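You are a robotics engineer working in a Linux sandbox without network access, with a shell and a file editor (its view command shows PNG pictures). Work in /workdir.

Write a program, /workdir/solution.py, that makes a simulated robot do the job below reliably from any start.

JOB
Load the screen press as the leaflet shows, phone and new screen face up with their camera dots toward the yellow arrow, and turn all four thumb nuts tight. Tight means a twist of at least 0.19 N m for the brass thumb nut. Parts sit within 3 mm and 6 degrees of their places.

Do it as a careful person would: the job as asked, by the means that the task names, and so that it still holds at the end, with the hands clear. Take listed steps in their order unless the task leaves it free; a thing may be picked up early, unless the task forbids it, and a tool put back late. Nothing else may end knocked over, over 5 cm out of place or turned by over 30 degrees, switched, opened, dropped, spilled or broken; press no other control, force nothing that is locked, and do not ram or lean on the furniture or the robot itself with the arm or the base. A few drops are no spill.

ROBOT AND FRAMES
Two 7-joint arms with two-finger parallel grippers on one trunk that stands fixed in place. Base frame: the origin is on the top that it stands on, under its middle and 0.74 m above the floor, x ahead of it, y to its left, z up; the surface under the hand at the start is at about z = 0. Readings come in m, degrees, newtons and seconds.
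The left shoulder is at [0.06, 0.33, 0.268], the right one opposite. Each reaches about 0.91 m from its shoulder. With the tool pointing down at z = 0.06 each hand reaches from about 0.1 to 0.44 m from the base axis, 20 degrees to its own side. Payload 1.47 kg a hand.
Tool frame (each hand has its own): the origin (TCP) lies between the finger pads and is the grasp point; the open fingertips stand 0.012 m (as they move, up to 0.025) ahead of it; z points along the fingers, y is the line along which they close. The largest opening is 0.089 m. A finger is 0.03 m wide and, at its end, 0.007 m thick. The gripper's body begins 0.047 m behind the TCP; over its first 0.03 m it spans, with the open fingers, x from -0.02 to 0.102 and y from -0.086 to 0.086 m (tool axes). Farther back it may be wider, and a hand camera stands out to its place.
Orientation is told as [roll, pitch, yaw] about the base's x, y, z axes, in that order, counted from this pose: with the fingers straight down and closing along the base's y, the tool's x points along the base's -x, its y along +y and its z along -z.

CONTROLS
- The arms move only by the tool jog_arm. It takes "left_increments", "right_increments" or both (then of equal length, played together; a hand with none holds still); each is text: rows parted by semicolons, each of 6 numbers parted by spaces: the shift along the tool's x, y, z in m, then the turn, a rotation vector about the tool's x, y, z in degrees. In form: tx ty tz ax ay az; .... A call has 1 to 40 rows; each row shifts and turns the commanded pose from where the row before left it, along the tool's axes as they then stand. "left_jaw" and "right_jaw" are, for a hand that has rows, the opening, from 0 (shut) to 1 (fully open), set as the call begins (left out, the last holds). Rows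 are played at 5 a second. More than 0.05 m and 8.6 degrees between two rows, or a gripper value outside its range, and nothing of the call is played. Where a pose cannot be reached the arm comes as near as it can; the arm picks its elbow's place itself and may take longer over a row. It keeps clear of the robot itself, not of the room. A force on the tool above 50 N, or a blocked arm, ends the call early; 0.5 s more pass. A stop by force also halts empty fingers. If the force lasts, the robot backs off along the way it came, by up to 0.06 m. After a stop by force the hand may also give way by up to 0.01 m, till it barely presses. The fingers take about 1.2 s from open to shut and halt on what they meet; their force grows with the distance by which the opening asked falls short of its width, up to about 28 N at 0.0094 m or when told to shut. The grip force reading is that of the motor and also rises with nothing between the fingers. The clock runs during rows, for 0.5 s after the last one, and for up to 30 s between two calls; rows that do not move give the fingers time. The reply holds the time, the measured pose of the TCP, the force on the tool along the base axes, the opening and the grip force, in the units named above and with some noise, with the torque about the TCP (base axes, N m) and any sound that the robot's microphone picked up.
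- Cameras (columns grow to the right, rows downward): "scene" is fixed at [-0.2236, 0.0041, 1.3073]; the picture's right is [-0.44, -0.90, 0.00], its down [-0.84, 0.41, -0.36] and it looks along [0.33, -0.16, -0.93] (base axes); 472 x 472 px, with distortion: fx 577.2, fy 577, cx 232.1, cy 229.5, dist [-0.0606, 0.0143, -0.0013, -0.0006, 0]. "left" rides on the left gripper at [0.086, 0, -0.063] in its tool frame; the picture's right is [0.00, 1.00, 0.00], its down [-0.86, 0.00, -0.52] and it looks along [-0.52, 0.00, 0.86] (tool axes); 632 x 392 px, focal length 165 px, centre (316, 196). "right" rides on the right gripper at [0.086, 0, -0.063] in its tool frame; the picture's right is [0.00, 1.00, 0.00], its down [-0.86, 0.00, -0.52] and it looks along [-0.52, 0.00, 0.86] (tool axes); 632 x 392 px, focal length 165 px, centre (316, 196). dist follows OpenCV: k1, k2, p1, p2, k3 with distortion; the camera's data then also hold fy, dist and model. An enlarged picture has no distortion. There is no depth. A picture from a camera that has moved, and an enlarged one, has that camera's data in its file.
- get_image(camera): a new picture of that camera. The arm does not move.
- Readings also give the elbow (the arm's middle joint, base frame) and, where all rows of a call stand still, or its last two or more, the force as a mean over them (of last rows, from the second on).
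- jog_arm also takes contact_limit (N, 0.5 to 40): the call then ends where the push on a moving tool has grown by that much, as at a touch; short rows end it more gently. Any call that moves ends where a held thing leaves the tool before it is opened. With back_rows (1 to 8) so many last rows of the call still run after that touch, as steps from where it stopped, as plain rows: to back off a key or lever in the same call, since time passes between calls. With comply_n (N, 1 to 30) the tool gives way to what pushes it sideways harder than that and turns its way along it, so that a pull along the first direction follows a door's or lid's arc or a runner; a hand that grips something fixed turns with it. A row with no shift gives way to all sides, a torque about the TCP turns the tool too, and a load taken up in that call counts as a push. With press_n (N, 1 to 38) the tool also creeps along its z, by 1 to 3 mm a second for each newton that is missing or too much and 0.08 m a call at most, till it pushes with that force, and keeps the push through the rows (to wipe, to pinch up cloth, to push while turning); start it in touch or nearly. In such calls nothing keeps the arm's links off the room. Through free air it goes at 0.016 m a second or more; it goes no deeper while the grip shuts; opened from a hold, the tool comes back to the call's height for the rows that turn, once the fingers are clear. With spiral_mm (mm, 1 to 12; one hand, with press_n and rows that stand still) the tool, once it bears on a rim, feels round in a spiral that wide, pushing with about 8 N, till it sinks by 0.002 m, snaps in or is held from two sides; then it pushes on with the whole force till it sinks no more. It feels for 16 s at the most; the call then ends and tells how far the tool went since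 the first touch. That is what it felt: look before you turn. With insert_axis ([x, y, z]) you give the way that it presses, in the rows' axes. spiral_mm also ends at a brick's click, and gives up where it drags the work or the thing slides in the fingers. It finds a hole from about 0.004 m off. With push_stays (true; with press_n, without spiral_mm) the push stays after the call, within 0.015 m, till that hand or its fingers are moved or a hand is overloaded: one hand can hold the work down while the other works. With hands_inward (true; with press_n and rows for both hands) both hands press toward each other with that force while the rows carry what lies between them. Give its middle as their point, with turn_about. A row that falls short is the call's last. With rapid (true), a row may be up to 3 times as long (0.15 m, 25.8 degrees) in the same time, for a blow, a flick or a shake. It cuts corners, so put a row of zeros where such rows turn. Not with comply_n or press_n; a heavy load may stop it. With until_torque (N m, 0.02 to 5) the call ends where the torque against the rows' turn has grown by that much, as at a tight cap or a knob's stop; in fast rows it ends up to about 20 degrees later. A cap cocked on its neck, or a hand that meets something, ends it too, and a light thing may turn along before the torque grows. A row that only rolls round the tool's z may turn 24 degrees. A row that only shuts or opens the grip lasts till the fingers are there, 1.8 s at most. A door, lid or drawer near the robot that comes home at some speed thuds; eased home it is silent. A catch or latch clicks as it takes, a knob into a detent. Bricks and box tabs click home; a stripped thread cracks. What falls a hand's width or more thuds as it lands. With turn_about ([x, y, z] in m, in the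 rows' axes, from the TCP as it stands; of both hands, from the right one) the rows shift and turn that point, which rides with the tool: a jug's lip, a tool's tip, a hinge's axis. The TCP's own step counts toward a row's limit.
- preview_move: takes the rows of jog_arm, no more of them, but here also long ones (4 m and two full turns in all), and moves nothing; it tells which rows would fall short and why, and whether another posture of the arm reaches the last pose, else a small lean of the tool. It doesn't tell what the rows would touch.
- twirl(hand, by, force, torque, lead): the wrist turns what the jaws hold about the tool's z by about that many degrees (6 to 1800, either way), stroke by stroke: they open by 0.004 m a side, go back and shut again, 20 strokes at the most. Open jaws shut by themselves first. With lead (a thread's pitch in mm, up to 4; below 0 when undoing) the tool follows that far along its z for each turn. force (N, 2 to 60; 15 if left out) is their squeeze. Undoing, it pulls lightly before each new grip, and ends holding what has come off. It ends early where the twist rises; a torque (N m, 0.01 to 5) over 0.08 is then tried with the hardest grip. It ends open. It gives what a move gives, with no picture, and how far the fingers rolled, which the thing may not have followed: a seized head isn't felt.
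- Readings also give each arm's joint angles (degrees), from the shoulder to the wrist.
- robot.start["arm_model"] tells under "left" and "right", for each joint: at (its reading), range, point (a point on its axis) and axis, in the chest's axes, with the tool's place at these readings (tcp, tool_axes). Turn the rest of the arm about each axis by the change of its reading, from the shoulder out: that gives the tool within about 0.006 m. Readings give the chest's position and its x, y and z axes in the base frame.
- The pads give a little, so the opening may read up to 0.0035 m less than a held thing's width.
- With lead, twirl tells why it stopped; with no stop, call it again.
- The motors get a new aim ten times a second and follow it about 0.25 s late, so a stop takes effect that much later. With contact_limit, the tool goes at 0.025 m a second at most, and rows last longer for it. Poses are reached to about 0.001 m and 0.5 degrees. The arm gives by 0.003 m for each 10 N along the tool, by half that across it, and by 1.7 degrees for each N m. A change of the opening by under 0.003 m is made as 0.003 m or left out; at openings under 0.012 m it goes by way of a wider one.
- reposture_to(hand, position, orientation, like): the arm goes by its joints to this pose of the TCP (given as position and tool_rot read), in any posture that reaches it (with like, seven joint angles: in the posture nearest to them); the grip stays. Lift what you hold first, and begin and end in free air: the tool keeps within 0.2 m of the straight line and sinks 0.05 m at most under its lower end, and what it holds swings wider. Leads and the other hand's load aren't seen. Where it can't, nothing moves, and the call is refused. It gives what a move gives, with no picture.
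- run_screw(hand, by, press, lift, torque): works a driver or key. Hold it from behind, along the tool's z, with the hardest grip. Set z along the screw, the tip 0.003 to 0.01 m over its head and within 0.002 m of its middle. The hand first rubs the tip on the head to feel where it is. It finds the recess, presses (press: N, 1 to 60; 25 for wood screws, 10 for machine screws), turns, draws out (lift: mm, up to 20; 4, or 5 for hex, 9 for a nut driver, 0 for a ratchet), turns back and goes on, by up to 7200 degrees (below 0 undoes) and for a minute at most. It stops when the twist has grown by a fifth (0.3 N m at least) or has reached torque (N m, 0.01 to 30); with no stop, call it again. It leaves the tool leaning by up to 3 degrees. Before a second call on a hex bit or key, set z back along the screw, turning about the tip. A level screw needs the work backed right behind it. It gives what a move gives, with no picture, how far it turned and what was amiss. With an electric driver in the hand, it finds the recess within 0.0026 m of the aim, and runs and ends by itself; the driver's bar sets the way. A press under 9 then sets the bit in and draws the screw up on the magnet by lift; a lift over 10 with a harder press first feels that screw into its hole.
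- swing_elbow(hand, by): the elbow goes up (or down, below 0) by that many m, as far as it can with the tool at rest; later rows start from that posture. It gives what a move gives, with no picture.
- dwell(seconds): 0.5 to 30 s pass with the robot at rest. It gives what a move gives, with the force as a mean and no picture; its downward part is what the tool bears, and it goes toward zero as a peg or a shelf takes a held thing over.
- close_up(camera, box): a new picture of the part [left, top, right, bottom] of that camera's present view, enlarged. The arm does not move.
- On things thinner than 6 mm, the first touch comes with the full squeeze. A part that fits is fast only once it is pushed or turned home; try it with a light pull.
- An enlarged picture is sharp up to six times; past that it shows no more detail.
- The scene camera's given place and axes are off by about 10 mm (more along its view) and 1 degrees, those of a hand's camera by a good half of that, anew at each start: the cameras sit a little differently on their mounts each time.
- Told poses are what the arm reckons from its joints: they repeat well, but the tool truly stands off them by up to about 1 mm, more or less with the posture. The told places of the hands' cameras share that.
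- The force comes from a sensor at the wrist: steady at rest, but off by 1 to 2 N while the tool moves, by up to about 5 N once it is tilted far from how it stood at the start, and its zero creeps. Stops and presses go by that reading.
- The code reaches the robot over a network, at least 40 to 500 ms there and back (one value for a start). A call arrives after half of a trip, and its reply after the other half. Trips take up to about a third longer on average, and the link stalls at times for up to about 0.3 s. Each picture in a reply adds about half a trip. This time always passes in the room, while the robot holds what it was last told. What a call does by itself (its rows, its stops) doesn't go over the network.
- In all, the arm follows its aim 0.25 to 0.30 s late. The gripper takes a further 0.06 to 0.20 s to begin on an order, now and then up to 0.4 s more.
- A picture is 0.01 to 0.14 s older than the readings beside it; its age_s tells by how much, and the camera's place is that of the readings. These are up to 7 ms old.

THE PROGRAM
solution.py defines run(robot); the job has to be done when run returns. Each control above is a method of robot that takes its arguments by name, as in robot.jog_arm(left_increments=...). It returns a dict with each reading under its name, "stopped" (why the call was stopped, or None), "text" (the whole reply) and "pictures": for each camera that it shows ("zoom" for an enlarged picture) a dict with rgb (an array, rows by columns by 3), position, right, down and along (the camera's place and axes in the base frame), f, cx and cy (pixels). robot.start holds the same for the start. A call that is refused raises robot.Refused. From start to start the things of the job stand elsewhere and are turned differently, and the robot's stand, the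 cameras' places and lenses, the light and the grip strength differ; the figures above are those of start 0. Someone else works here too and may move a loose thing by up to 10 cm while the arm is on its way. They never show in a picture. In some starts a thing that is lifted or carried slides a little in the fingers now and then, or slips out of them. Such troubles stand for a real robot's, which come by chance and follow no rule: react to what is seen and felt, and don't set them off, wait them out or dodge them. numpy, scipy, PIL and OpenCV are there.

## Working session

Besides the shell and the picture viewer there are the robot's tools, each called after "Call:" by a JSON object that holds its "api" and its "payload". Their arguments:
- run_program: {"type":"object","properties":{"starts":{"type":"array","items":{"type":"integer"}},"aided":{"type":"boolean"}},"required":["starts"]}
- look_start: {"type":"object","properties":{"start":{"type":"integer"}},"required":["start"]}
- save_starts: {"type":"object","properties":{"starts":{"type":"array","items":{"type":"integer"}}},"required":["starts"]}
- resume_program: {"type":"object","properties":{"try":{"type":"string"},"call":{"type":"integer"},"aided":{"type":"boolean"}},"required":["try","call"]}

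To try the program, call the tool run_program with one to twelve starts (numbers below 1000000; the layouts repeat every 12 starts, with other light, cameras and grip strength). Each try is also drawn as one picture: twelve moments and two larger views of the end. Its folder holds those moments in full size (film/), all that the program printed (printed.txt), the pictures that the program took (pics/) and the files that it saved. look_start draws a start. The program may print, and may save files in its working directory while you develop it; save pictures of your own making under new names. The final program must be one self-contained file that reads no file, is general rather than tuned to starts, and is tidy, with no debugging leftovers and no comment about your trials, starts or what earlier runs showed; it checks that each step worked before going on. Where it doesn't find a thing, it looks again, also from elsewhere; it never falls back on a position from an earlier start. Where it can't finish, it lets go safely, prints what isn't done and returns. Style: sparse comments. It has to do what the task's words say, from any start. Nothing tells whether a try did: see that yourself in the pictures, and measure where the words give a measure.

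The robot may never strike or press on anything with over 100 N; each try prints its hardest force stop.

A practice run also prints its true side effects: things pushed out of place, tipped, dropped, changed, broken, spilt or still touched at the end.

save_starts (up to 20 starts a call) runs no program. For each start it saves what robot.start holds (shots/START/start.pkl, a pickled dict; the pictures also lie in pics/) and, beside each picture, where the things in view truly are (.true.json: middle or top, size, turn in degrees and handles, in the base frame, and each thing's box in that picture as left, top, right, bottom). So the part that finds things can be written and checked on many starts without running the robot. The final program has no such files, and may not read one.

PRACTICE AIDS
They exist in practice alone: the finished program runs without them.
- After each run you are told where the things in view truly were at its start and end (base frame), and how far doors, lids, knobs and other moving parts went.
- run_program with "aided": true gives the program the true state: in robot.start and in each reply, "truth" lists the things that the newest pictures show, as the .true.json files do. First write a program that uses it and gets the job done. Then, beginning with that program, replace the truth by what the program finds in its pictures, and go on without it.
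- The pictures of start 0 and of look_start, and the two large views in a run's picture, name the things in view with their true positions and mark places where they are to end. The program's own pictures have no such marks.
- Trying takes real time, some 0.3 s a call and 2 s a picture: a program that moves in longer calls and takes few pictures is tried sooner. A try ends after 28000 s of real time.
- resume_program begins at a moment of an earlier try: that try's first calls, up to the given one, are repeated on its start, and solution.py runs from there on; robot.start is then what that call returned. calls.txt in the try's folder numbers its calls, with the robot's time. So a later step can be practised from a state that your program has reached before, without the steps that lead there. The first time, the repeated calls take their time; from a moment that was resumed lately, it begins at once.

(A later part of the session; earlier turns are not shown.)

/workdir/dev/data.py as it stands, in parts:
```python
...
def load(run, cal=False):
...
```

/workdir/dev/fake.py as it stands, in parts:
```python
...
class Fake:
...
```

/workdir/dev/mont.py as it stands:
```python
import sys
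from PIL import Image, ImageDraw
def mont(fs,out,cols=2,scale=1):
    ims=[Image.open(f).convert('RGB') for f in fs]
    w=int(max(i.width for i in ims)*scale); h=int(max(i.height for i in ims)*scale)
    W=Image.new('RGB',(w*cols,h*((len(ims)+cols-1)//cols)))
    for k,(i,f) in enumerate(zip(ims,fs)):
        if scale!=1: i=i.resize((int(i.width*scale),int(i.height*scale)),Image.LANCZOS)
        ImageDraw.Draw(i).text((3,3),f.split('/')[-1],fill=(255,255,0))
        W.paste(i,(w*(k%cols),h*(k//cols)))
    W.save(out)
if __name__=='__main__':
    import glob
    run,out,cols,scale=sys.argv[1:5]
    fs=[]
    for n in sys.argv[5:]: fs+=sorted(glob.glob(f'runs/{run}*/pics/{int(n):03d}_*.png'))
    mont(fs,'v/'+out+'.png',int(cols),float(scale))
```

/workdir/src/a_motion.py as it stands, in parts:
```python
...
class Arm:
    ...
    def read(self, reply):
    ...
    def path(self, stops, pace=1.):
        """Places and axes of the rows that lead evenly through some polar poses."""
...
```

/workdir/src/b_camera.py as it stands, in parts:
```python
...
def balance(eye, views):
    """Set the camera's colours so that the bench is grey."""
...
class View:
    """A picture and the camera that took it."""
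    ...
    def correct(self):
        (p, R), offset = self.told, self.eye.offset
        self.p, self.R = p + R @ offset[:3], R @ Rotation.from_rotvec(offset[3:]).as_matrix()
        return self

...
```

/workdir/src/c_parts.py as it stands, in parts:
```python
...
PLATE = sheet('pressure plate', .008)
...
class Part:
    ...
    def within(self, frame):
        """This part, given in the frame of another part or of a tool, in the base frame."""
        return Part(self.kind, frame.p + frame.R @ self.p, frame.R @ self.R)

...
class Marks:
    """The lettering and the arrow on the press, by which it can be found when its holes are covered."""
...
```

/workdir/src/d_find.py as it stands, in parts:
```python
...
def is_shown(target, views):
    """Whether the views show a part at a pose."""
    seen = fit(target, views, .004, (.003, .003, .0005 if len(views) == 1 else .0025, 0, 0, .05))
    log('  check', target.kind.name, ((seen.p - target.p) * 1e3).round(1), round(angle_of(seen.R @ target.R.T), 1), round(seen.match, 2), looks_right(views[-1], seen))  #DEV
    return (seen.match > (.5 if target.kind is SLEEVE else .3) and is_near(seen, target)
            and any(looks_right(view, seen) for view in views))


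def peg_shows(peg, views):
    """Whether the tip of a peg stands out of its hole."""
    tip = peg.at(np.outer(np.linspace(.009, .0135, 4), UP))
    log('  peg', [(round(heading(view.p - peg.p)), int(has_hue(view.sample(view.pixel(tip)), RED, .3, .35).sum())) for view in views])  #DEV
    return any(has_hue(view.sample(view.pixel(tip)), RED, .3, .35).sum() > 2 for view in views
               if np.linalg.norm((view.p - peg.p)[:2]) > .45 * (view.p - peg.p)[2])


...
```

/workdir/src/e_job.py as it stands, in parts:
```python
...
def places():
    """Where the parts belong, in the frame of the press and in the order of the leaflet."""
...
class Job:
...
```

```bash
cd /workdir; ls runs/050_start325/pics | grep zoom.png | tr -d '_zom.png' | sort -n | awk '$1>560 && $1<700' | tr '\n' ' '; sed -n 555,616p runs/050_start325/calls.txt | tr '\n' ';'; cat dev/fake.py; cat src/b_camera.py
```

```text
563 567 571 575 585 598 602 605 609 620 621 633 634 637 640 643 646 649 652 655 660 664 667 682 555 771.5 s preview_move;556 772.5 s jog_arm;557 774.0 s jog_arm;558 774.1 s close_up;559 775.5 s jog_arm;560 777.0 s jog_arm;561 778.3 s jog_arm;562 779.6 s jog_arm;563 780.8 s jog_arm;564 782.1 s jog_arm;565 784.1 s jog_arm;566 786.0 s jog_arm;567 786.3 s preview_move;568 790.4 s jog_arm;569 790.5 s close_up;570 790.7 s close_up;571 791.9 s jog_arm;572 793.1 s jog_arm;573 794.4 s jog_arm;574 795.6 s jog_arm;575 796.9 s jog_arm;576 798.2 s jog_arm;577 801.5 s jog_arm;578 802.7 s jog_arm;579 804.6 s jog_arm;580 806.3 s jog_arm;581 806.4 s close_up;582 806.6 s close_up;583 806.9 s preview_move;584 808.9 s jog_arm;585 809.1 s close_up;586 809.3 s preview_move;587 810.8 s jog_arm;588 810.9 s close_up;589 811.1 s preview_move;590 816.8 s jog_arm;591 817.0 s close_up;592 819.2 s preview_move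;593 820.4 s jog_arm;594 820.6 s close_up;595 820.8 s preview_move;596 824.3 s jog_arm;597 824.4 s close_up;598 824.6 s preview_move;599 827.9 s jog_arm;600 828.0 s close_up;601 828.3 s preview_move;602 831.5 s jog_arm;603 831.7 s close_up;604 832.0 s preview_move;605 836.8 s jog_arm;606 837.0 s preview_move;607 840.2 s jog_arm;608 840.4 s close_up;609 840.6 s preview_move;610 844.6 s jog_arm;611 844.8 s close_up;612 845.0 s preview_move;613 849.1 s jog_arm;614 849.2 s close_up;615 854.0 s jog_arm;616 854.1 s preview_move;import pickle,time,sys,json,glob
for f in sorted(glob.glob('/workdir/src/[a-z]_*.py'))+['/workdir/src/dev.py']: exec(compile(open(f).read(),f,'exec'))
class Fake:
    class Refused(Exception): pass
    verbose=False
    def __init__(s,i): s.start=pickle.load(open(f'/workdir/shots/{i}/start.pkl','rb')); s.st=dict(s.start); s.n=0
    def reposture_to(s,hand,position,orientation,like):
        s.n+=1
        if s.verbose: print('   ',hand,np.round(position,3),np.round(orientation),np.round(like))
        s.st.update({hand+'_position':position,hand+'_tool_rot':orientation,hand+'_joint angles':like}); return dict(s.st)
def setq(A,q):
    p,R,_=forward(A.name,np.array(q,float))
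    A.read(A.robot.reposture_to(A.name,p[0].tolist(),Rotation.from_matrix(R[0]*[-1,1,-1]).as_euler('xyz',degrees=True),list(q)))
def arms(i=0):
    rb=Fake(i); room=Room(); L,R=Arm(rb,'left',room),Arm(rb,'right',room); L.other,R.other=R,L
    return rb,room,L,R


# ---------------------------------------------------------------- cameras

def picture_axes(picture):
    return Rotation.from_matrix(np.array([picture['right'], picture['down'], picture['along']], float).T).as_matrix()


class Eye:
    """A hand's camera, with the correction (shift and turn) of its told place and of its colours."""

    def __init__(self, arm):
        picture = arm.robot.start['pictures'][arm.name]
        self.arm = arm
        self.size = np.array(picture['rgb'].shape[1::-1])
        self.f, self.centre = picture['f'], np.array([picture['cx'], picture['cy']])
        self.place = (picture['position'] - arm.p) @ arm.R
        self.axes = arm.R.T @ picture_axes(picture)
        self.offset = np.zeros(6)
        self.gains = np.ones(3, np.float32)

    def look(self, at=None, zoom=1.6):
        """An enlarged picture round a point, or of what lies under the camera."""
        arm, half = self.arm, self.size / zoom / 2
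        middle = self.centre * [1, 0]
        if at is not None:
            d = ((at - arm.p) @ arm.R - self.place) @ self.axes - self.offset[:3]
            middle = self.centre + self.f * d[:2] / max(d[2], .01)
        middle = np.clip(middle, half, self.size - half)
        reply = arm.robot.close_up(camera=arm.name, box=np.r_[middle - half, middle + half].round(2).tolist())
        self.truth = reply.get('truth')  #DEV
        return View(reply['pictures']['zoom'], self)


def balance(eye, views):
    """Set the camera's colours so that the bench is grey."""
    rgb = np.concatenate([view.rgb[::4, ::4].reshape(-1, 3) for view in views]) + 1.
    rgb = rgb[(rgb.min(1) > 35) & (rgb.max(1) < 230)]
    eye.gains = np.median(rgb.mean(1, keepdims=True) / rgb, 0).astype(np.float32)
    for view in views:
        view.__dict__.pop('tones', None)


class View:
    """A picture and the camera that took it."""

    def __init__(self, picture, eye):
        self.eye = eye
        self.rgb = picture['rgb']
        self.f, self.centre = picture['f'], np.array([picture['cx'], picture['cy']]) - .5
        self.told = np.array(picture['position'], float), picture_axes(picture)
        R = self.told[1] @ eye.axes.T
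        self.tool, self.opening = Pose(self.told[0] - R @ eye.place, R), eye.arm.opening
        self.correct()
        keep(self)  #DEV

    def correct(self):
        (p, R), offset = self.told, self.eye.offset
        self.p, self.R = p + R @ offset[:3], R @ Rotation.from_rotvec(offset[3:]).as_matrix()
        return self

    def tones(self):
        """Lightness, red against green and yellow against blue, as logarithms, which shadows change little."""
        logs = np.log(cv2.GaussianBlur(self.rgb * self.eye.gains, (0, 0), .7) + 8)
        return logs @ np.array([[1 / 3, 1, .5], [1 / 3, -1, .5], [1 / 3, 0, -1]], np.float32)

    def pixel(self, P):
        d = (P - self.p) @ self.R
        return self.centre + self.f * d[..., :2] / np.maximum(d[..., 2:], 1e-3)

    def point(self, uv, z):
        """Where the ray through a pixel meets the height z."""
        ray = np.concatenate([uv - self.centre, np.full_like(uv[..., :1], self.f)], -1) @ self.R.T
        return self.p + ray * (z - self.p[2]) / np.minimum(ray[..., 2:], -1e-3)

    def grain(self, P):
        """The size of a pixel at a point."""
        return (P - self.p) @ self.R[:, 2] / self.f

    def sees(self, P):
        """Whether points are in the picture and not behind the gripper."""
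        uv = self.pixel(P)
        seen = ((uv > 2) & (uv < np.array(self.rgb.shape[1::-1]) - 3)).all(-1)
        (p, R), opening = self.tool, self.opening
        camera, d = (self.p - p) @ R, (P - self.p) @ R
        for x in (.016, 0, -.016):
            share = (x - camera[0]) / np.minimum(d[..., 0], -1e-6)
            y, z = np.abs(camera[1] + share * d[..., 1]) - opening / 2, camera[2] + share * d[..., 2] - tip_depth(opening)
            seen &= ~((share < 1) & (z < .001) & ((y > .0005) & (y < .009 - .5 * z) | (z < -.055)))
        return seen

    def sample(self, uv):
        grid = uv.reshape(len(uv), -1, 2).astype(np.float32)
        return cv2.remap(self.tones, grid, None, cv2.INTER_LINEAR, borderMode=cv2.BORDER_REPLICATE).reshape(*uv.shape[:-1], 3)
```

```bash
cd /workdir; cat > dev/callpics.py <<'E'
import sys,glob,re
sys.path.insert(0,'/workdir/dev')
from mont import mont
def table(run):
    calls=[int(l.split()[0]) for l in open(f'/workdir/runs/{run}/calls.txt') if 'close_up' in l]
    F=sorted(glob.glob(f'/workdir/runs/{run}/pics/*_zoom.png'),key=lambda f:int(re.findall(r'(\d+)_zoom',f)[0]))
    assert len(calls)==len(F),(len(calls),len(F))
    return dict(zip(calls,F))
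if __name__=='__main__':
    run,out,cols,scale=sys.argv[1:5]; T=table(run)
    fs=[T[int(c)] for c in sys.argv[5:]]; print([f.split('/')[-1] for f in fs])
    mont(fs,'/workdir/v/'+out+'.png',int(cols),float(scale))
E
python dev/callpics.py 050_start325 a325 3 .8 581 582 585 588 591 594 597 600 603
```

```text
['633_zoom.png', '634_zoom.png', '637_zoom.png', '640_zoom.png', '643_zoom.png', '646_zoom.png', '649_zoom.png', '652_zoom.png', '655_zoom.png']
```

View /workdir/v/a325.png

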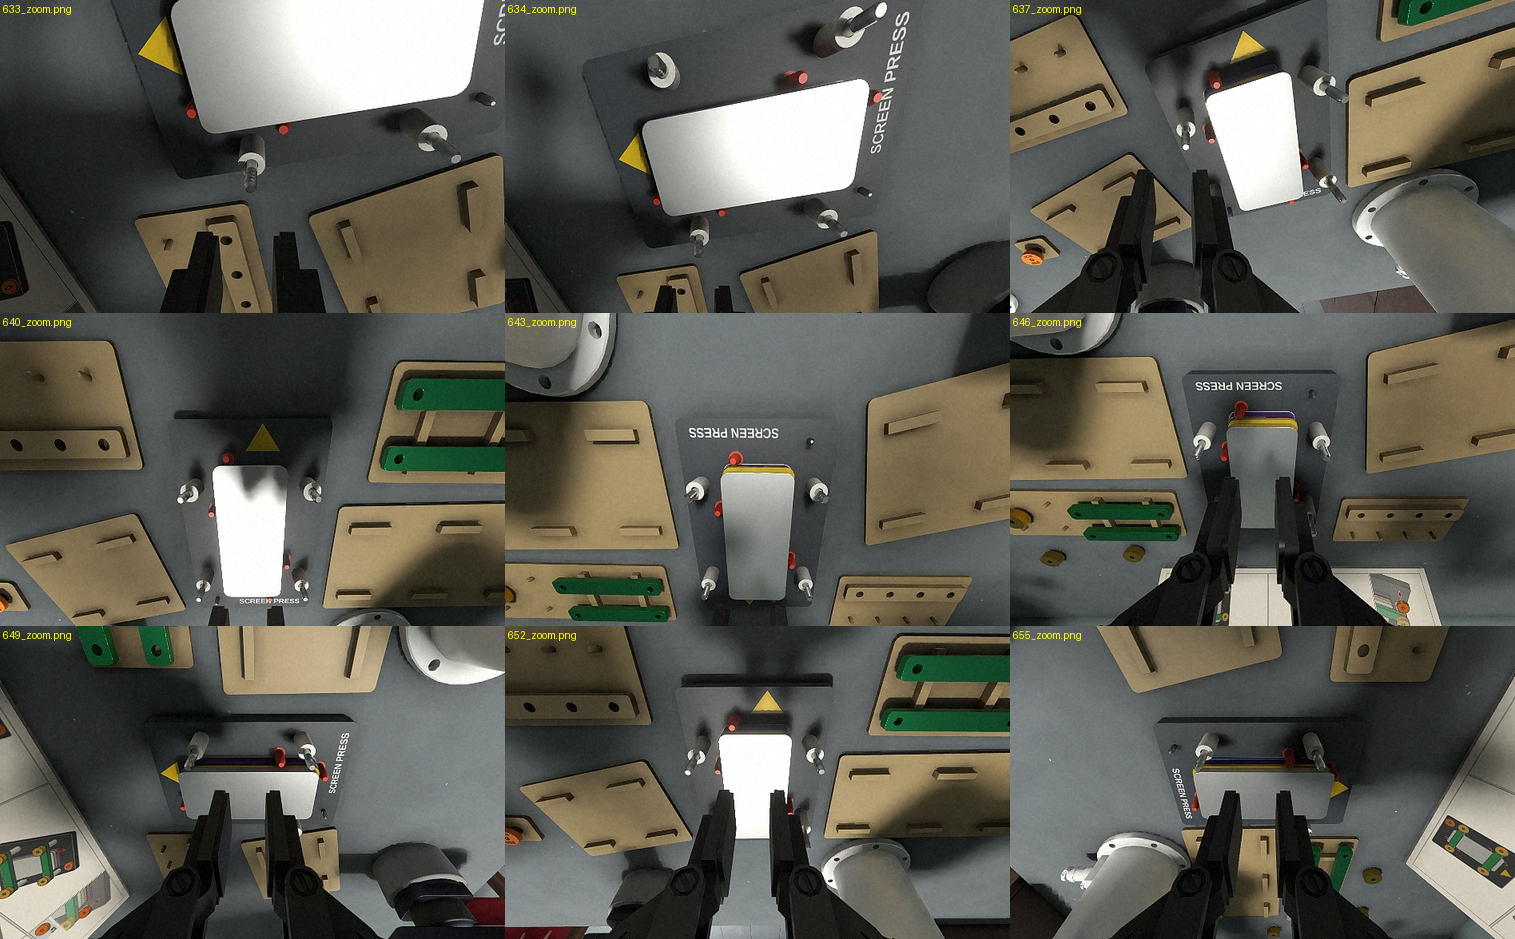

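```bash
cd /workdir; cat > dev/rp.py <<'E'
exec(open('/workdir/dev/data.py').read())
import re
sys.path.insert(0,'/workdir/dev')
from callpics import table
def rp(run):
    """Views of a final run by call number; both eyes calibrated."""
    T=table(run); rb=Fake(0)
    for n in ('left','right'):
        j=json.load(open(f'/workdir/runs/{run}/pics/000_{n}.json'))
    job=Job(rb); P={}
    for c,f in T.items():
        j=json.load(open(f[:-3]+'json')); P[c]=dict(j,rgb=np.array(Image.open(f).convert('RGB')))
    return job,P
E
cat runs/050_start325/pics/646_zoom.json; cat runs/050_start325/pics/000_right.json; cat src/d_find.py | sed -n 1,94p
```

```text
{"position": [0.0957, -0.1715, 0.1929], "right": [0.0011, 1.0, 0.0025], "down": [0.8564, -0.0021, 0.5164], "along": [0.5164, 0.0015, -0.8564], "f": 264.5, "cx": 321.8, "cy": 162.5, "age_s": 0.044}{"position": [0.3008, -0.5104, 0.3807], "right": [-0.002, 1.0, -0.0015], "down": [0.8553, 0.0025, 0.5181], "along": [0.5181, -0.0003, -0.8553], "f": 165.3, "cx": 316.0, "cy": 196.0, "age_s": 0.021}

# ---------------------------------------------------------------- finding things

class Plan:
    """A picture laid flat at the height z, in which the outlines of flat shapes are sought."""

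    def __init__(self, view, z, cell, reach=.33):
        x, y = (np.arange(c - reach, c + reach, cell) for c in view.p[:2])
        self.P = np.dstack([*np.meshgrid(x, y, indexing='ij'), np.full((len(x), len(y)), z)])
        self.cell, self.seen = cell, view.sees(self.P)
        tones = cv2.GaussianBlur(view.sample(view.pixel(self.P)), (0, 0), .6)
        self.slopes = [g * self.seen[..., None] * 3 for g in np.gradient(tones, axis=(0, 1))]

    def edge(self, outward, signed):
        """How clear an edge across this direction is; a signed one has to be lighter inside."""
        (x, y), (a, b) = self.slopes, outward[:2].astype(np.float32)
        if signed:
            return np.clip((-(x[..., 0] * a + y[..., 0] * b) - .5 * np.abs(x[..., 0] * b - y[..., 0] * a)) / .4, -1, 1)
        along, across = (np.sqrt(np.einsum('ijk,ijk->ij', g, g)) for g in (x * a + y * b, x * b - y * a))
        return np.clip((along - across) / .2, 0, 1)

    def score(self, sides, signed):
        """For each place, the mean clearness along sides given as (points, outward direction)."""
        total = np.zeros(self.seen.shape, np.float32)
        for points, outward in sides:
            edge = self.edge(outward, signed)
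            for i, j in np.rint(points[:, :2] / self.cell).astype(int):
                total += np.roll(edge, (-i, -j), (0, 1))
        return total / sum(len(points) for points, _ in sides)

    def peaks(self, score, least, apart):
        tops = (score >= cv2.dilate(score, np.ones((int(apart / self.cell) * 2 + 1,) * 2))) & (score > least) & self.seen
        return sorted(zip(*np.nonzero(tops)), key=lambda k: -score[k])

    def rectangles(self, length, width, signed, step, least):
        """Middle and heading of each likely rectangle."""
        scores = []
        for angle in range(0, 180, step):
            along, across = level(angle), level(angle + 90)
            spread = np.linspace(-.38, .38, 9)[:, None]
            sides = [(s * width / 2 * across + spread * length * along, s * across) for s in (-1, 1)]
            sides += [(s * length / 2 * along + spread[::2] * width * across, s * along) for s in (-1, 1)]
            scores.append(self.score(sides if signed else [(np.r_[a[0], b[0]], a[1]) for a, b in (sides[:2], sides[2:])], signed))
        return [(self.P[k], step * np.argmax([score[k] for score in scores]))
                for k in self.peaks(np.max(scores, 0), least, width / 8)[:24]]

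    def washers(self, outer, inner):
        ways = circle(1, count=12)
        sides = [(np.array([outer * way, -inner * way]), way) for way in ways]
        return [self.P[k] for k in self.peaks(self.score(sides, True), .4, outer)[:12]]


def standing(kind, p, angle=0):
    return Part(kind, np.r_[p[:2], kind.rest + kind.height / 2], turn(UP, angle))


def face(view, part):
    """Tones from all over a part."""
    kind = part.kind
    P = part.at(np.concatenate([kind.hull[::3] * share for share in (.3, .55, .8)]))
    return view.sample(view.pixel(P[view.sees(P)])) if view.sees(P).any() else np.zeros((1, 3))


def shows_label(view, part):
    x, y, hue = part.kind.label
    P = part.at(np.r_[circle(.002), circle(.004)] + [x, y, part.kind.height / 2])
    return has_hue(view.sample(view.pixel(P)), hue, .25).mean() > .35


def looks_right(view, part):
    """Whether the colours inside a part's outline are those of its kind."""
    kind, tones = part.kind, face(view, part)
    if kind.hue is not None:
        least = {NUT: np.where(tones[:, 0] > GLARE, .15, .55), BACKS[SCREEN]: .55}.get(kind, .45)
        return has_hue(tones, kind.hue, least).mean() > .5
    if (np.linalg.norm(tones[:, 1:], axis=1) < .27).mean() < .7:
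        return False
    if kind is PLATE:
        return not any(shows_label(view, Part(other, part.p, part.R @ turn(UP, a))) for other in (PHONE, SCREEN) for a in (0, 180))
    if kind is SLEEVE:
        ground = view.sample(view.pixel(part.p + circle(.016))), view.tones[::8, ::8]
        return np.percentile(tones[:, 0], 70) > np.mean([np.median(some[..., 0]) for some in ground]) + .12
    return shows_label(view, part)


def is_shown(target, views):
    """Whether the views show a part at a pose."""
    seen = fit(target, views, .004, (.003, .003, .0005 if len(views) == 1 else .0025, 0, 0, .05))
    log('  check', target.kind.name, ((seen.p - target.p) * 1e3).round(1), round(angle_of(seen.R @ target.R.T), 1), round(seen.match, 2), looks_right(views[-1], seen))  #DEV
    return (seen.match > (.5 if target.kind is SLEEVE else .3) and is_near(seen, target)
            and any(looks_right(view, seen) for view in views))
```

```bash
cd /workdir; sed -n 118,309p src/d_find.py; sed -n 1,140p src/c_parts.py
```

```text
def resting(part, view, foot):
    """A part moved along the line of sight till its foot is at some height."""
    return Part(part.kind, view.point(view.pixel(part.p), part.p[2] + foot - part.foot), part.R)


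def best_of(parts):
    return max(parts, key=lambda part: part.match)


def refine(part, views, reach):
    """The part fitted to several views at once, on whichever support suits them best."""
    return best_of(fit(resting(part, views[0], foot), views, reach, (.004, .004, .0005, 0, 0, .1)) for foot in part.kind.rests)


def in_sight(view, part, room, known):
    ray = view.point(view.pixel(part.p) + np.zeros((16, 1)), np.linspace(part.p[2], CLUTTER, 16)[:, None])
    return (view.sees(part.at(part.kind.hull[::5])).mean() > .7 and room.shows(view.p, part.p)
            and trunk_distance(part.p * [1, 1, 0]) > .004
            and all(other.distance(ray).min() > 0 for other in known))


def recognise(views, room, kinds, known):
    """The parts of these kinds that the views show as they are laid out, beside the known ones."""
    rough = []
    for view in views:
        for guess in guesses(view, kinds):
            if in_sight(view, guess, room, known) and (guess.kind.hue is not None or looks_right(view, guess)):
                part = fit(guess, [view], .004, (.006, .006, .002, 0, 0, .2))
                if part.match > .5 and looks_right(view, part):
                    rough.append((part, view))
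    fine = []
    for part, view in sorted(rough, key=lambda pair: -pair[0].match):
        if not any(other.kind is part.kind and np.linalg.norm(other.p - part.p) < .003 for other in fine):
            others = [v for v in views if v is not view and in_sight(v, part, room, known)]
            others.sort(key=lambda v: np.linalg.norm(v.p - part.p))
            fine.append(best_of([refine(part, [view, other], .004) for other in others[:2]] or [refine(part, [view], .003)]))
    chosen = []
    for part in sorted(fine, key=lambda p: p.kind.round + .3 * (p.kind is PLATE) - p.match):
        spare = part.kind.round or sum(other.kind is part.kind for other in chosen) < part.kind.count
        if spare and part.match > .5 and not any(part.covers(other) for other in chosen + known):
            chosen.append(part)
    return chosen


def fallen_sheets(views, kind, near, reach):
    """Poses of a sheet that has no colour to be told by, at any height and somewhat tilted."""
    rough = []
    for view, z in itertools.product(views, (.006, .02, .04)):
        for guess in sheet_guesses(view, [kind], z, .4):
            guess.p[2] = z - kind.height / 2
            if np.abs(guess.p - near)[:2].max() < reach and looks_right(view, guess):
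                rough.append((fit(guess, [view], .008, (.008, .008, .008, .15, .15, .1)), view))
    spots = []
    for part, view in sorted(rough, key=lambda pair: -pair[0].match):
        if part.match > .45 and looks_right(view, part) and sum(np.linalg.norm((part.p - p)[:2]) < .015 for p in spots) < 2:
            spots.append(part.p)
            part = best_of(fit(resting(part, view, foot), views, .008, (.008, .008, .008, .15, .15, .1))
                           for foot in (part.foot, *np.arange(0, .05, .008)))
            part = fit(part, views, .003, (.004, .004, .004, .15, .15, .1))
            flat = fit(Part(kind, part.p, turn(UP, heading(part.R[:, 0]))), views, .003, (.004, .004, .004, 0, 0, .1))
            if looks_right(view, part) and part.foot > -.004:
                yield part if part.tilted and part.match > flat.match + .02 else flat


class Silhouettes:
    """A search for parts of one kind in any pose, by how well their outlines enclose their colour in several views."""
    WAYS = circle(1, count=12)[:, :2].astype(np.float32)

    def __init__(self, views, kind, things):
        self.views, self.kind, self.things, self.random = views, kind, things, np.random.default_rng()
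        self.hull = kind.hull[::2] if kind.round else kind.hull[np.arange(32) % 4 % 3 == 0]
        self.masks = [self.mask(view) for view in views]
        self.leaning = np.array([kind is not BAR_ON_FACE, 1, 0])

    def mask(self, view):
        """For each pixel 1 where it has the part's colour, -1 where it has not, and 0 where that cannot be told."""
        light = view.tones[..., 0]
        if self.kind is SLEEVE:
            size = int(.03 / view.grain(view.point(view.centre, 0))) * 2 + 1
            ground = cv2.medianBlur((light * 40).astype(np.uint8), min(size, 201)) / 40
            mask = np.clip((light - ground - .2) / .1, -1, 1 - 2 * (np.linalg.norm(view.tones[..., 1:], axis=2) > .25))
        else:
            least, spread = (.45, .16) if self.kind in (NUT, TOKEN, PAD) else (.3, .4) if self.kind.hue == GREEN else (.45, .3)
            mask = np.where(has_hue(view.tones, self.kind.hue, least, spread) & (light > 3.3), 1, -1 * (view.rgb.max(2) < 250))
        return (mask * view.sees(view.point(np.dstack(np.indices(light.shape)[::-1]) + 0., .01))).astype(np.float32)

    def scores(self, P, R, margin):
        total, corners = np.zeros(len(P)), P[:, None] + self.hull @ R.transpose(0, 2, 1)
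        for view, mask in zip(self.views, self.masks):
            uv = view.pixel(corners).astype(np.float32)
            uv = np.take_along_axis(uv, (uv @ self.WAYS.T).argmax(1)[..., None], 1)
            sides = np.roll(uv, -1, 1) - uv
            lengths = np.linalg.norm(sides, axis=2) + 1e-6
            outward = (sides[..., ::-1] * [1, -1] * (margin / view.grain(P)[:, None] / lengths)[..., None]).astype(np.float32)
            inside, outside = (sum(cv2.remap(mask, uv + t * sides + s * outward, None, cv2.INTER_LINEAR)
                                   for t in (.12, .37, .63, .88)) / 4 for s in (-1, 1))
            total += ((.65 * inside - .35 * outside) * lengths).sum(1) / lengths.sum(1)
        return total / len(self.views) + 50 * np.minimum(corners[..., 2].min(1) + .002, 0)

    def seeds(self, near, reach):
        """Random places round a point that have the part's colour in two views."""
        P = self.random.uniform([-reach, -reach, .002], [reach, reach, .062], (800, 1000, 3)) + near * [1, 1, 0]
        votes = sum(cv2.remap(cv2.blur(mask, (5, 5)), view.pixel(P).astype(np.float32), None, cv2.INTER_NEAREST) > 0
                    for view, mask in zip(self.views, self.masks))
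        P = self.random.permutation(np.repeat(P[votes >= (2 if len(self.views) > 2 else 1)], 8, 0))
        return P[:9000 if self.kind.round else 30000]

    def climb(self, P, R, tilting):
        """The best pose near some seeds, by ever finer random steps."""
        size, random = self.kind.width ** .5 * .03, self.random
        for step in .7 ** np.arange(8):
            chosen, steps = np.arange(300) % len(P), random.uniform(0, step, (300, 1)) * (np.arange(300)[:, None] >= len(P))
            spins = random.normal(0, .3, (300, 3)) * steps
            P = P[chosen] + random.normal(0, size, (300, 3)) * [1, 1, 2] * steps
            R = (Rotation.from_rotvec(spins * UP).as_matrix() @ R[chosen]
                 @ Rotation.from_rotvec(spins * self.leaning * tilting).as_matrix())
            best = np.argsort(-self.scores(P, R, .0008 + size * step / 2))[:10]
            P, R = P[best], R[best]
        flipped = R[0, 2, 2] < 0 and self.kind not in (PEG, NUT)
        return Part(self.kind, P[0], R[0] @ turn([1, 0, 0], 180 * flipped))

    def settle(self, part, tilting):
        """A pose fitted to the edges. Plain attitudes and the usual supports are given the benefit of the doubt."""
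        axes = turn(UP, heading(part.R[:, 0]))
        part = fit(part, self.views, .003, (.003, .003, .005, *self.leaning[:2] * .15 * tilting, .1), axes)
        foot = min((0, TRAY, RISER, BED), key=lambda z: abs(z - part.foot))
        supported = abs(foot - part.foot) < .002 and not tilting
        if supported:
            part = fit(Part(part.kind, part.p + (foot - part.foot) * UP, part.R), self.views, .002, (.002, .002, 0, 0, 0, .05))
        hull = part.at(part.kind.hull)
        alone = np.min([trunk_distance(hull)] + [thing.distance(hull) for thing in self.things]) > .004 + part.kind.length / 10
        doubt = (.04 * tilting + .03 * (not supported) + .05 * (alone and (foot > 0 or not supported))
                 + .12 * (part.kind is PEG and part.R[2, 2] < -.7))
        part.match = .6 * part.match + .4 * self.scores(part.p[None], part.R[None], .001)[0] - doubt
        return part

    def parts(self, near, reach):
        """The best pose at each likely spot."""
        kind, P, random = self.kind, self.seeds(near, reach), self.random
        if not len(P):
            return
        plain = (0, 90, 180) if kind in (PEG, NUT) else (0, 90) if kind.round else (0,)
        tilts = [np.zeros((len(P), 2)) + [tilt, 0] for tilt in plain]
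        tilts.append(random.uniform(0, [180, 0], (len(P), 2)) if kind.round
                     else random.normal(0, [20, 0] if kind is BAR_ON_FACE else [12, 35], (len(P), 2)))
        R = [Rotation.from_euler('ZYX', np.c_[random.uniform(0, 360, len(P)), some], degrees=True).as_matrix() for some in tilts]
        scores = np.array([self.scores(P, some, .0008 + kind.width ** .5 * .015) for some in R]) + .3
        for _ in range(10):
            if scores.max() < .45:
                return
            close = np.linalg.norm(P - P[scores.max(0).argmax()], axis=1) < max(.013, kind.length / 4)
            part = best_of(self.settle(self.climb(P[k], R[n][k], n == len(plain)), n == len(plain))
                           for n, k in enumerate(np.argsort(-scores * close)[:, :10]))
            scores[:, close | (part.distance(P) < .003)] = 0
            yield part


def find_fallen(views, kind, near, reach, things):
    """Poses of parts of one kind round a point, however they lie on the bench or on other things; the clearest first."""
    found = []
    for shape in (BAR_ON_FACE, BAR_ON_EDGE) if kind is BAR else filter(None, (kind, BACKS.get(kind))):
        by_edges = shape in (*GREY_SHEETS, BACKS[SCREEN])
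        for part in fallen_sheets(views, shape, near, reach) if by_edges else Silhouettes(views, shape, things).parts(near, reach):
            if shape is BAR_ON_EDGE:
                part.R = part.R @ turn([1, 0, 0], math.copysign(90, -part.R[2, 1]))
            part.kind, part.face_down = kind, shape is BACKS.get(kind)
            found.append(part)
    found.sort(key=lambda part: -part.match)
    return [part for k, part in enumerate(found) if kind.round or all(other.share_of(part) < .45 for other in found[:k])]


def find_leaflet(views):
    """The middle of the leaflet's foot, and the heading that faces it; or None."""
    half, found = Room.LEAFLET_WIDTH / 2, []
    rise = Room.LEAFLET_HEIGHT / 2 / math.sin(math.radians(Room.LEAFLET_SLOPE))
    card = Kind('leaflet', 1, slab(2 * rise, 2 * half, .001, 0))
    card.tint = LIGHT
    for view in views:
        plan = Plan(view, 0, .003, .55)
        for angle in range(-16, 17, 2):
            ahead, side = level(angle), level(angle + 90)
            score = plan.score([(np.linspace(-half, half, 60)[:, None] * side, -ahead)], True)
            R = turn(UP, angle) @ turn([0, 1, 0], -Room.LEAFLET_SLOPE)
            found += [(score[k], Part(card, plan.P[k] + rise * R[:, 0], R)) for k in plan.peaks(score, .55, .03)[:1]]
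    found = [fit(part, views, .015, (.02, .02, 0, 0, 0, .05)) for _, part in sorted(found, key=lambda f: -f[0])[:4]]
    best = max(found, key=lambda part: part.match, default=None)
    log('leaflet', best and (best.at([-rise, 0, 0]), heading(best.R[:, 0]), best.match))  #DEV
    find_leaflet.best = best  #DEV
    if best and best.match > .25:
        return best.at([-rise, 0, 0]), heading(best.R[:, 0]), half


# ---------------------------------------------------------------- shapes and their outlines

def circle(radius, z=0., count=24):
    return np.array([radius * level(360 * k / count) + z * UP for k in range(count)])


def solid(*profile):
    return np.concatenate([circle(radius, z) for radius, z in profile])


def slab(length, width, corner, *heights):
    rim = [corner * level(a) + np.sign(level(quarter + 45)) * [length / 2 - corner, width / 2 - corner, 0]
           for quarter in range(0, 360, 90) for a in range(quarter, quarter + 91, 30)]
    return np.concatenate([rim + z * UP for z in heights])


class Kind:
    """A sort of part. Its hull is round its middle, with z up; `hue` is its angle in the plane of the tones."""

    def __init__(self, name, count, hull, hue=None, rest=0., label=None):
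        self.name, self.count, self.hull, self.hue, self.rest, self.label = name, count, hull, hue, rest, label
        self.length, self.width, self.height = np.ptp(hull, axis=0)
        self.round, self.rests = self.length < 1.1 * self.width, (rest,) if rest else (0, TRAY)
        self.tint = None if hue is None else np.r_[0, level(hue)[:2]]
        ends = hull[hull[:, 1] > self.width / 2 - 1e-6]
        line = np.linspace(ends.min(0), ends.max(0), 25)
        self.flanks = np.array([line * UP if self.round else line * [1, s, 0] + self.height / 2 * UP for s in (1, -1)])


def sheet(name, height, hue=None, label=None):
    return Kind(name, 1, slab(.124, .058, .008, -height / 2, height / 2), hue, RISER, label)


GREEN, BLUE, PURPLE, RED, ORANGE, TAN, BRASS, YELLOW = -178, -127, -37, 35, 60, 65, 77, 84
LIGHT, GLARE = np.array([1., 0, 0]), 5.35
TRAY, RISER, BED = .005, .013, .016
CAMERA_DOT = circle(.0046) + [.0517, 0, 0]
PEG = Kind('red peg', 4, solid((.003, -.0155), (.004, -.0145), (.004, .0105), (.0022, .0155)), RED)
SLEEVE = Kind('white sleeve', 4, solid((.007, -.0125), (.007, .0125)))
NUT = Kind('thumb nut', 4, solid((.006, -.0065), (.0132, -.0025), (.0132, .0065)), BRASS)
TOKEN = Kind('job token', 1, solid((.013, -.0025), (.013, .0025)), ORANGE, RISER)
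BAR = Kind('cross bar', 2, slab(.118, .018, .003, -.004, .004), GREEN, RISER)
MAT = sheet('bed mat', .003, BLUE)
PHONE = sheet('phone', .008, label=(-.049, 0, ORANGE))
SCREEN = sheet('new screen', .002, label=(.054, -.019, RED))
PAD = sheet('cushion pad', .004, YELLOW)
PLATE = sheet('pressure plate', .008)
BACKS = {PHONE: sheet('back of the phone', PHONE.height, PURPLE), SCREEN: sheet('back of the screen', SCREEN.height, TAN)}
BACKS[SCREEN].tint = None
BAR_ON_FACE = Kind('cross bar on its face', 2, BAR.hull, GREEN)
BAR_ON_EDGE = Kind('cross bar on its edge', 2, slab(BAR.length, BAR.height, .001, -BAR.width / 2, BAR.width / 2), GREEN)
RING = Kind('ring', 4, circle(.0062), RED)
RIB = Kind('rib', 2, slab(.04, .008, .001, TRAY - RISER, 0))
BOARD = Kind('tray', 1, slab(.124, .054, .004, -TRAY, 0))
SHEETS, GREY_SHEETS = (MAT, PHONE, SCREEN, PAD, PLATE), (PHONE, SCREEN, PLATE)
KINDS = *SHEETS, BAR, PEG, SLEEVE, NUT, TOKEN


class Part:
    """A part at a pose."""

    def __init__(self, kind, p, R=np.eye(3)):
        self.kind, self.p, self.R = kind, np.array(p, float), R
        self.match, self.tries, self.face_down = 0., 0, False

    def at(self, P):
        return self.p + np.asarray(P) @ self.R.T

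    def within(self, frame):
        """This part, given in the frame of another part or of a tool, in the base frame."""
        return Part(self.kind, frame.p + frame.R @ self.p, frame.R @ self.R)

    def seen_from(self, frame):
        return Part(self.kind, (self.p - frame.p) @ frame.R, frame.R.T @ self.R)

    @property
    def upright(self):
        return self.R[2, 2] > .7

    @property
    def tilted(self):
        return self.R[2, 2] < .9992

    @property
    def toppled(self):
        return self.kind.round and not self.upright

    @property
    def astray(self):
        """Whether it lies otherwise than parts are laid out."""
        return self.tilted or self.face_down or min(abs(self.foot - rest) for rest in self.kind.rests) > .0022

    @property
    def foot(self):
        return self.at(self.kind.hull)[:, 2].min()

    @property
    def top(self):
        return self.at(self.kind.hull)[:, 2].max()

    def edges(self):
        """Convex sets of points whose outline shows, each with the tones that fall across it (None for any)."""
        kind, top = self.kind, math.copysign(self.kind.height / 2, self.R[2, 2])
        if kind is SLEEVE and abs(self.R[2, 2]) > .5:
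            return [(kind.hull, None), (circle(.007, top), None), (circle(.0035, top), None)]
        if kind is NUT and abs(self.R[2, 2]) > .7:
            return [(kind.hull, kind.tint), (circle(.003, top), -LIGHT)]
        rim = kind.hull[kind.hull[:, 2] > 0] if kind in (PHONE, PLATE, BAR) else kind.hull
        return [(rim, kind.tint)] + [(CAMERA_DOT + kind.height / 2 * UP, LIGHT)] * bool(kind.label)

    def distance(self, P):
        kind = self.kind
        d = (P - self.p) @ self.R - (kind.hull[:, 2].max() - kind.height / 2) * UP
        if kind.round:
            return post_distance(np.abs(d), np.zeros(2), kind.width / 2, kind.height / 2)
        return box_distance(d, 0, np.array([kind.length, kind.width, kind.height]) / 2)

    def share_of(self, other):
        """How much of another part's place on the bench this one takes."""
        P = other.at(np.r_[other.kind.hull * .7, np.zeros((1, 3))])
        return (self.distance(P * [1, 1, 0] + self.p * UP) < 1e-6).mean()

    def covers(self, other):
        return self.share_of(other) + other.share_of(self) > 0


def is_near(part, target):
    """Whether a part sits well within the bounds of its place."""
    turned = min(angle_of(part.R @ turn(UP, a) @ target.R.T) for a in (0, 180 * (not part.kind.label)))
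    return np.linalg.norm(part.p - target.p) < .0025 and (part.upright if part.kind.round else turned < 3.5)


def outline(view, P, count):
    """Points spread along the outline of a convex body, and its outward directions in the picture."""
    order = cv2.convexHull(view.pixel(P).astype(np.float32), returnPoints=False)[:, 0]
    P = P[np.r_[order, order[0]]]
    sides = np.diff(view.pixel(P), axis=0) + 1e-9
    run = np.r_[0, np.cumsum(np.linalg.norm(sides, axis=1))]
```

```bash
cd /workdir; sed -n 140,318p src/c_parts.py; cat > dev/rp.py <<'E'
exec(open('/workdir/dev/data.py').read())
import re
sys.path.insert(0,'/workdir/dev')
from callpics import table
class Replay:
    def __init__(s, run):
        s.T=table(run); s.job=Job(Fake(0)); s.cache={}
        for a in s.job.arms: a.opening=.03
    def view(s,c,arm):
        f=s.T[c]; j=json.load(open(f[:-3]+'json'))
        v=View(dict(j,rgb=np.array(Image.open(f).convert('RGB'))),getattr(s.job,arm).eye); v.call=c
        return v
    def calibrate(s, arm, survey, press):
        a=getattr(s.job,arm); a.opening=.0888
        S=[s.view(c,arm) for c in survey]; balance(a.eye,S)
        V=[s.view(c,arm) for c in press]
        a.press=calibrate(a.eye,V); a.marks=Marks(a.press,V)
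        for v in S: v.correct()
        s.job.overview+=S
        return a
E
cat > dev/t73.py <<'E'
exec(open('/workdir/dev/rp.py').read())
r=Replay('050_start325'); C=sorted(r.T)
L=r.calibrate('left',C[:3],C[3:11]); R=r.calibrate('right',C[11:15],C[15:23])
print(L.press.p,R.press.p,L.eye.offset,R.eye.offset, L.eye.gains,R.eye.gains)
R.opening=.02
P=list(places())
for arm in ('left','right'):
  a=getattr(r.job,arm); a.opening=.02; print(arm)
  LOG.clear()
  plate=[p for p in P if p.kind is PLATE][0].within(a.press)
  for cs in ([582],[582,585],[594],[597],[600],[603]):
    print(cs,is_shown(plate,[r.view(c,arm) for c in cs]),LOG[-1])
  V=[r.view(c,arm) for c in (594,597,600,603)]
  for p in P[:4]: print(peg_shows(p.within(a.press),V),LOG[-1])
E
python dev/t73.py
```

```text
    run = np.r_[0, np.cumsum(np.linalg.norm(sides, axis=1))]
    at = (np.arange(count) + .5) / count * run[-1]
    points = np.stack([np.interp(at, run, column) for column in P.T], 1)
    outward = unit(sides[np.searchsorted(run, at) - 1][:, ::-1] * [1, -1])
    seen = view.sees(points)
    return points[seen], outward[seen]


def seek_edges(view, points, swell, outward, tint, reach):
    """How far along each direction the clearest edge lies, in pixels, and the height of its step."""
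    grain = np.median(view.grain(points))
    blur, reach = max(1., .0002 / grain), max(2., reach / grain)
    t = np.arange(-int(2 * reach + 6 * blur), int(2 * reach + 6 * blur) + 1) / 2
    tones = view.sample(view.pixel(points)[:, None] + (t[:, None] + swell) * outward[:, None])
    steps = -gaussian_filter1d(tones, 2 * blur, axis=1, order=1) * 7 * blur
    steps = np.linalg.norm(steps, axis=2) if tint is None else steps @ tint
    peaks = np.zeros_like(steps)
    peaks[:, 1:-1] = (steps[:, 1:-1] > steps[:, :-2]) & (steps[:, 1:-1] >= steps[:, 2:])
    merit = peaks * np.clip(steps, 0, .8) * np.clip(1.3 - (t / reach) ** 2, 0, None)
    k, row = merit[:, 1:-1].argmax(1) + 1, np.arange(len(points))
    a, b, c = steps[row, k - 1], steps[row, k], steps[row, k + 1]
    return t[k] + np.clip((a - c) / np.minimum(a - 2 * b + c, -1e-9), -1, 1) / 4, b * (merit[row, k] > 0)


STANDING = (.01, .01, .003, 0, 0, .2)


def fit(part, views, reach=.004, freedom=STANDING, axes=np.eye(3)):
    """The part moved onto its edges. `freedom` tells how far it may shift along and turn about `axes`."""
    loops = list(itertools.product(views, part.edges()))
    scales = np.r_[freedom, np.full(len(loops), .25)]
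    x, fitted = np.zeros(len(scales)), Part(part.kind, part.p, part.R)
    for share in (1, .7, .4, .25, .25):
        rows = []
        for k, (view, (points, tint)) in enumerate(loops):
            points, outward = outline(view, fitted.at(points), 48)
            if len(points) < 6:
                continue
            swell = x[6 + k] * scales[6 + k]
            miss, step = seek_edges(view, points, swell, outward, tint, reach * share)
            ways = [np.broadcast_to(a, points.shape) for a in axes.T] + [np.cross(a, points - fitted.p) for a in axes.T]
            slopes = ((view.pixel(points + 1e-5 * np.array(ways)) - view.pixel(points)) * outward).sum(2).T * 1e5
            slack = np.maximum(.8, .0003 / view.grain(points))
            rows.append(np.c_[miss / slack, step, np.c_[slopes, np.eye(len(loops))[[k] * len(points)]] / slack[:, None]])
        if not rows:
            return fitted
        rows = np.concatenate(rows)
        miss, step, J, change = rows[:, 0], rows[:, 1], rows[:, 2:] * scales, np.zeros(len(x))
        for width in (8, 4, 2, 1.5, 1.5):
            weight = np.clip(step / .3, 0, 1) / (1 + ((miss - J @ change) / width) ** 2) ** 2
            change = np.linalg.solve(J.T * weight @ J + np.eye(len(x)), J.T * weight @ miss - x)
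        x += change
        fitted.p = part.p + axes @ (x * scales)[:3]
        fitted.R = Rotation.from_rotvec(axes @ (x * scales)[3:6]).as_matrix() @ part.R
    support = np.clip(step / .2 - .25, 0, 1) * np.exp(-((miss - J @ change) / 1.5) ** 2)
    fitted.match = support.sum() / max(len(support), .75 * 48 * len(loops))
    return fitted


def has_hue(tones, hue, least=.55, spread=.16):
    along, across = np.moveaxis(tones[..., 1:] @ turn(UP, hue)[:2, :2], -1, 0)
    return (along > least) & (np.abs(across) < spread * along + .02)


def blobs(view, hue, z, least=.55):
    """Middle, length, width and heading of the patches of a hue, taken to lie at the height z."""
    mask = has_hue(view.tones, hue, least).astype(np.uint8)
    for contour in cv2.findContours(mask, cv2.RETR_EXTERNAL, cv2.CHAIN_APPROX_NONE)[0]:
        if len(contour) > 7:
            P = view.point(contour[:, 0].astype(float), z)
            middle, sides, angle = cv2.minAreaRect(P[:, :2].astype(np.float32) * 1000)
            yield np.r_[np.array(middle) / 1000, z], max(sides) / 1000, min(sides) / 1000, angle + 90 * (sides[1] > sides[0])


# ---------------------------------------------------------------- the press

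HOLES = np.array([[-.0665, -.018, 0], [-.026, -.0335, 0], [.026, .0335, 0], [.0665, .018, 0]])
STUDS = np.array([[-.045, -.049, 0], [.045, -.049, 0], [-.045, .049, 0], [.045, .049, 0]])
STUD_TOP = .0625
PIN = np.array([-.08, .042, 0])
ARROW = np.array([.079, -.01, 0])
PRESS = Kind('press', 1, slab(.19, .13, .008, -BED, 0))
STUD = Kind('stud', 4, solid((.003, BED - STUD_TOP), (.003, STUD_TOP - BED)))


def find_press(view):
    """The press, told by its four red rings and its yellow arrow, with the rings found; or None."""
    rings = np.array([p for p, length, _, _ in blobs(view, RED, BED, .22) if .008 < length < .022])
    best = None
    for a, b in itertools.permutations(rings, 2):
        scale = np.linalg.norm(a - b) / np.linalg.norm(HOLES[0] - HOLES[3])
        if abs(scale - 1) < .25:
            press = Part(PRESS, (a + b) / 2, turn(UP, heading(a - b) - heading(HOLES[0])))
            misses = np.linalg.norm(press.at(scale * HOLES)[:, None] - rings, axis=2)
            arrow = has_hue(view.sample(view.pixel(press.at(scale * ARROW + circle(.003, count=8)))), YELLOW - 3, .3)
            press.match = np.exp(-(misses.min(1) / .005) ** 2).mean()
            if arrow.mean() > .5 and press.match > (.7 if best is None else best[0].match):
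                best = press, rings[misses.argmin(1)]
    return best


def find_ring(view, p):
    return fit(Part(RING, p), [view], .0012, (.003, .003, 0, 0, 0, 0))


def calibrate(eye, views):
    """Correct the camera from views of the press; returns the press as this arm's joints tell its place."""
    found = [(view, *press) for view, press in zip(views, map(find_press, views)) if press]
    if len(found) < 3:
        raise Trouble('the %s camera does not make out the press' % eye.arm.name)
    sightings = [(view, hole, view.pixel(ring)) for view, _, rings in found for hole, ring in zip(HOLES, rings)]
    guess = found[0][1]

    def placed(x):
        eye.offset = x[:6]
        for view in views:
            view.correct()
        return Part(PRESS, guess.p + [x[6], x[7], 0], Rotation.from_rotvec(x[8:]).as_matrix() @ guess.R)

    def misses(x):
        press = placed(x)
        return np.concatenate([(view.pixel(press.at(hole)) - uv) / .4 for view, hole, uv in sightings]
                              + [x[:3] / .015, x[3:6] / .02, x[8:10] / .003])

    x = least_squares(misses, np.r_[eye.offset, np.zeros(5)], x_scale=.001, loss='soft_l1').x
    rings = [(view, hole, find_ring(view, placed(x).at(hole))) for view in views for hole in HOLES]
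    sightings = [(view, hole, view.pixel(ring.p)) for view, hole, ring in rings if ring.match > .6]
    if len(sightings) < 12:
        raise Trouble('the views of the press disagree')
    x = least_squares(misses, x, x_scale=.001, loss='soft_l1').x
    press = placed(x)
    log('calibrated', eye.arm.name, len(sightings), (x[:3] * 1e3).round(1), np.degrees(x[3:6]).round(2), press.p, round(heading(press.R[:, 0]), 2), np.degrees(x[8:10]).round(2), 'rms', (misses(x)[:-8].std() * .4).round(2))  #DEV
    calibrate.res = [(hole, view.point(uv, press.at(hole)[2]) - press.at(hole)) for view, hole, uv in sightings]  #DEV
    return Part(PRESS, press.p, turn(UP, heading(press.R[:, 0])))


class Marks:
    """The lettering and the arrow on the press, by which it can be found when its holes are covered."""
    BOXES = np.array([[[-.092, -.058], [-.077, .02]], [[.069, -.028], [.094, .008]]])
    CELL = .0004

    def __init__(self, press, views):
        self.patches = []
        for box in self.BOXES:
            seen = np.array([self.flat(view, press, box, 0, 1) for view in views])
            seen -= seen.mean((1, 2), keepdims=True)
            self.patches.append(np.median(seen / (seen.std((1, 2), keepdims=True) + .01), 0))

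    def flat(self, view, press, box, reach, step):
        x, y = (low + self.CELL * step * np.arange(-reach, (high - low) / self.CELL / step + reach - .001) for low, high in box.T)
        P = press.at(np.dstack([*np.meshgrid(x, y, indexing='ij'), np.zeros((len(x), len(y)))]))
        return cv2.GaussianBlur(view.sample(view.pixel(P))[..., 0], (0, 0), 1.2 / step ** .5)

    def scores(self, view, press, mark, reach, step=1):
        """How well a mark fits, for shifts of the press by up to `reach` cells each way."""
        light = self.flat(view, press, self.BOXES[mark], reach, step)
        light += np.random.default_rng(0).normal(0, .02, light.shape)
        return cv2.matchTemplate(light, self.patches[mark][::step, ::step].copy(), cv2.TM_CCOEFF_NORMED)

    def middle(self, press, mark):
        return press.at(np.r_[self.BOXES[mark].mean(0), 0])

    def confirm(self, view, press, mark):
        scores = self.scores(view, press, mark, 12)
        log('   mark', mark, (np.array(np.unravel_index(scores.argmax(), scores.shape)) - 12) * .4, scores.max().round(2))  #DEV
        return scores[8:-8, 8:-8].max() > max(.58, scores.max() - .01)

    def locate(self, views, press):
        """The press, sought round a guess; its match is that of the less clear mark."""
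        for reach, step, angles in (110, 3, np.arange(-90, 90, 2)), (8, 1, np.arange(-2.4, 2.5, .2)):
            found = []
            for angle in angles:
                turned = Part(PRESS, press.p, press.R @ turn(UP, angle))
                both = np.array([np.max([self.scores(view, turned, mark, reach, step) for view in views], 0) for mark in (0, 1)])
                k = np.unravel_index(both.sum(0).argmax(), both.shape[1:])
                turned.p, turned.match = turned.at(np.r_[np.array(k) - reach, 0] * step * self.CELL), both[:, k[0], k[1]].min()
                found.append((both[:, k[0], k[1]].sum(), turned))
            press = max(found, key=lambda pair: pair[0])[1]
        return press
[ 0.232  -0.1711  0.016 ] [ 0.2313 -0.1721  0.016 ] [ 0.005  -0.0022  0.004  -0.0054  0.0002  0.0037] [ 0.0019 -0.0071 -0.0045 -0.0008 -0.0005  0.0075] [1.034  0.9802 0.9871] [1.0845 0.988  0.9357]
left
[582] False   check pressure plate [ 2.9  0.5 -0.8] 0.4 0.94 True
[582, 585] False   check pressure plate [ 2.7  0.7 -1.7] 0.4 0.91 True
[594] True   check pressure plate [ 1.2  0.6 -0.2] 0.2 0.73 True
[597] False   check pressure plate [ 3.1 -1.1 -0.3] 0.3 0.9 True
[600] False   check pressure plate [ 3.7  0.4 -0.2] 0.4 0.76 True
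[603] False   check pressure plate [ 2.7  0.8 -0. ] 0.9 0.91 True
True   peg [(162, 4), (-62, 4), (4, 0), (65, 4)]
True   peg [(161, 4), (-78, 4), (10, 4), (80, 0)]
True   peg [(-170, 4), (-100, 0), (-19, 3), (101, 4)]
False   peg [(-176, 0), (-115, 1), (-18, 4), (117, 0)]
right
[582] False   check pressure plate [ 2.9 -3.  -0.1] 1.5 0.2 True
[582, 585] False   check pressure plate [ 1.  -0.3 -3.4] 0.5 0.3 True
[594] False   check pressure plate [-5.  -1.7  0.5] 0.1 0.67 True
[597] False   check pressure plate [-0.9 -6.5  0.3] 0.6 0.57 True
[600] False   check pressure plate [11.3  4.6  0.6] 0.3 0.71 True
[603] False   check pressure plate [-0.3 -2.8  0.4] 1.8 0.24 True
True   peg [(165, 0), (-62, 3), (5, 0), (67, 0)]
True   peg [(163, 0), (-77, 4), (11, 3), (81, 0)]
True   peg [(-170, 4), (-99, 0), (-16, 0), (102, 0)]
False   peg [(-176, 0), (-112, 0), (-14, 0), (117, 0)]
```

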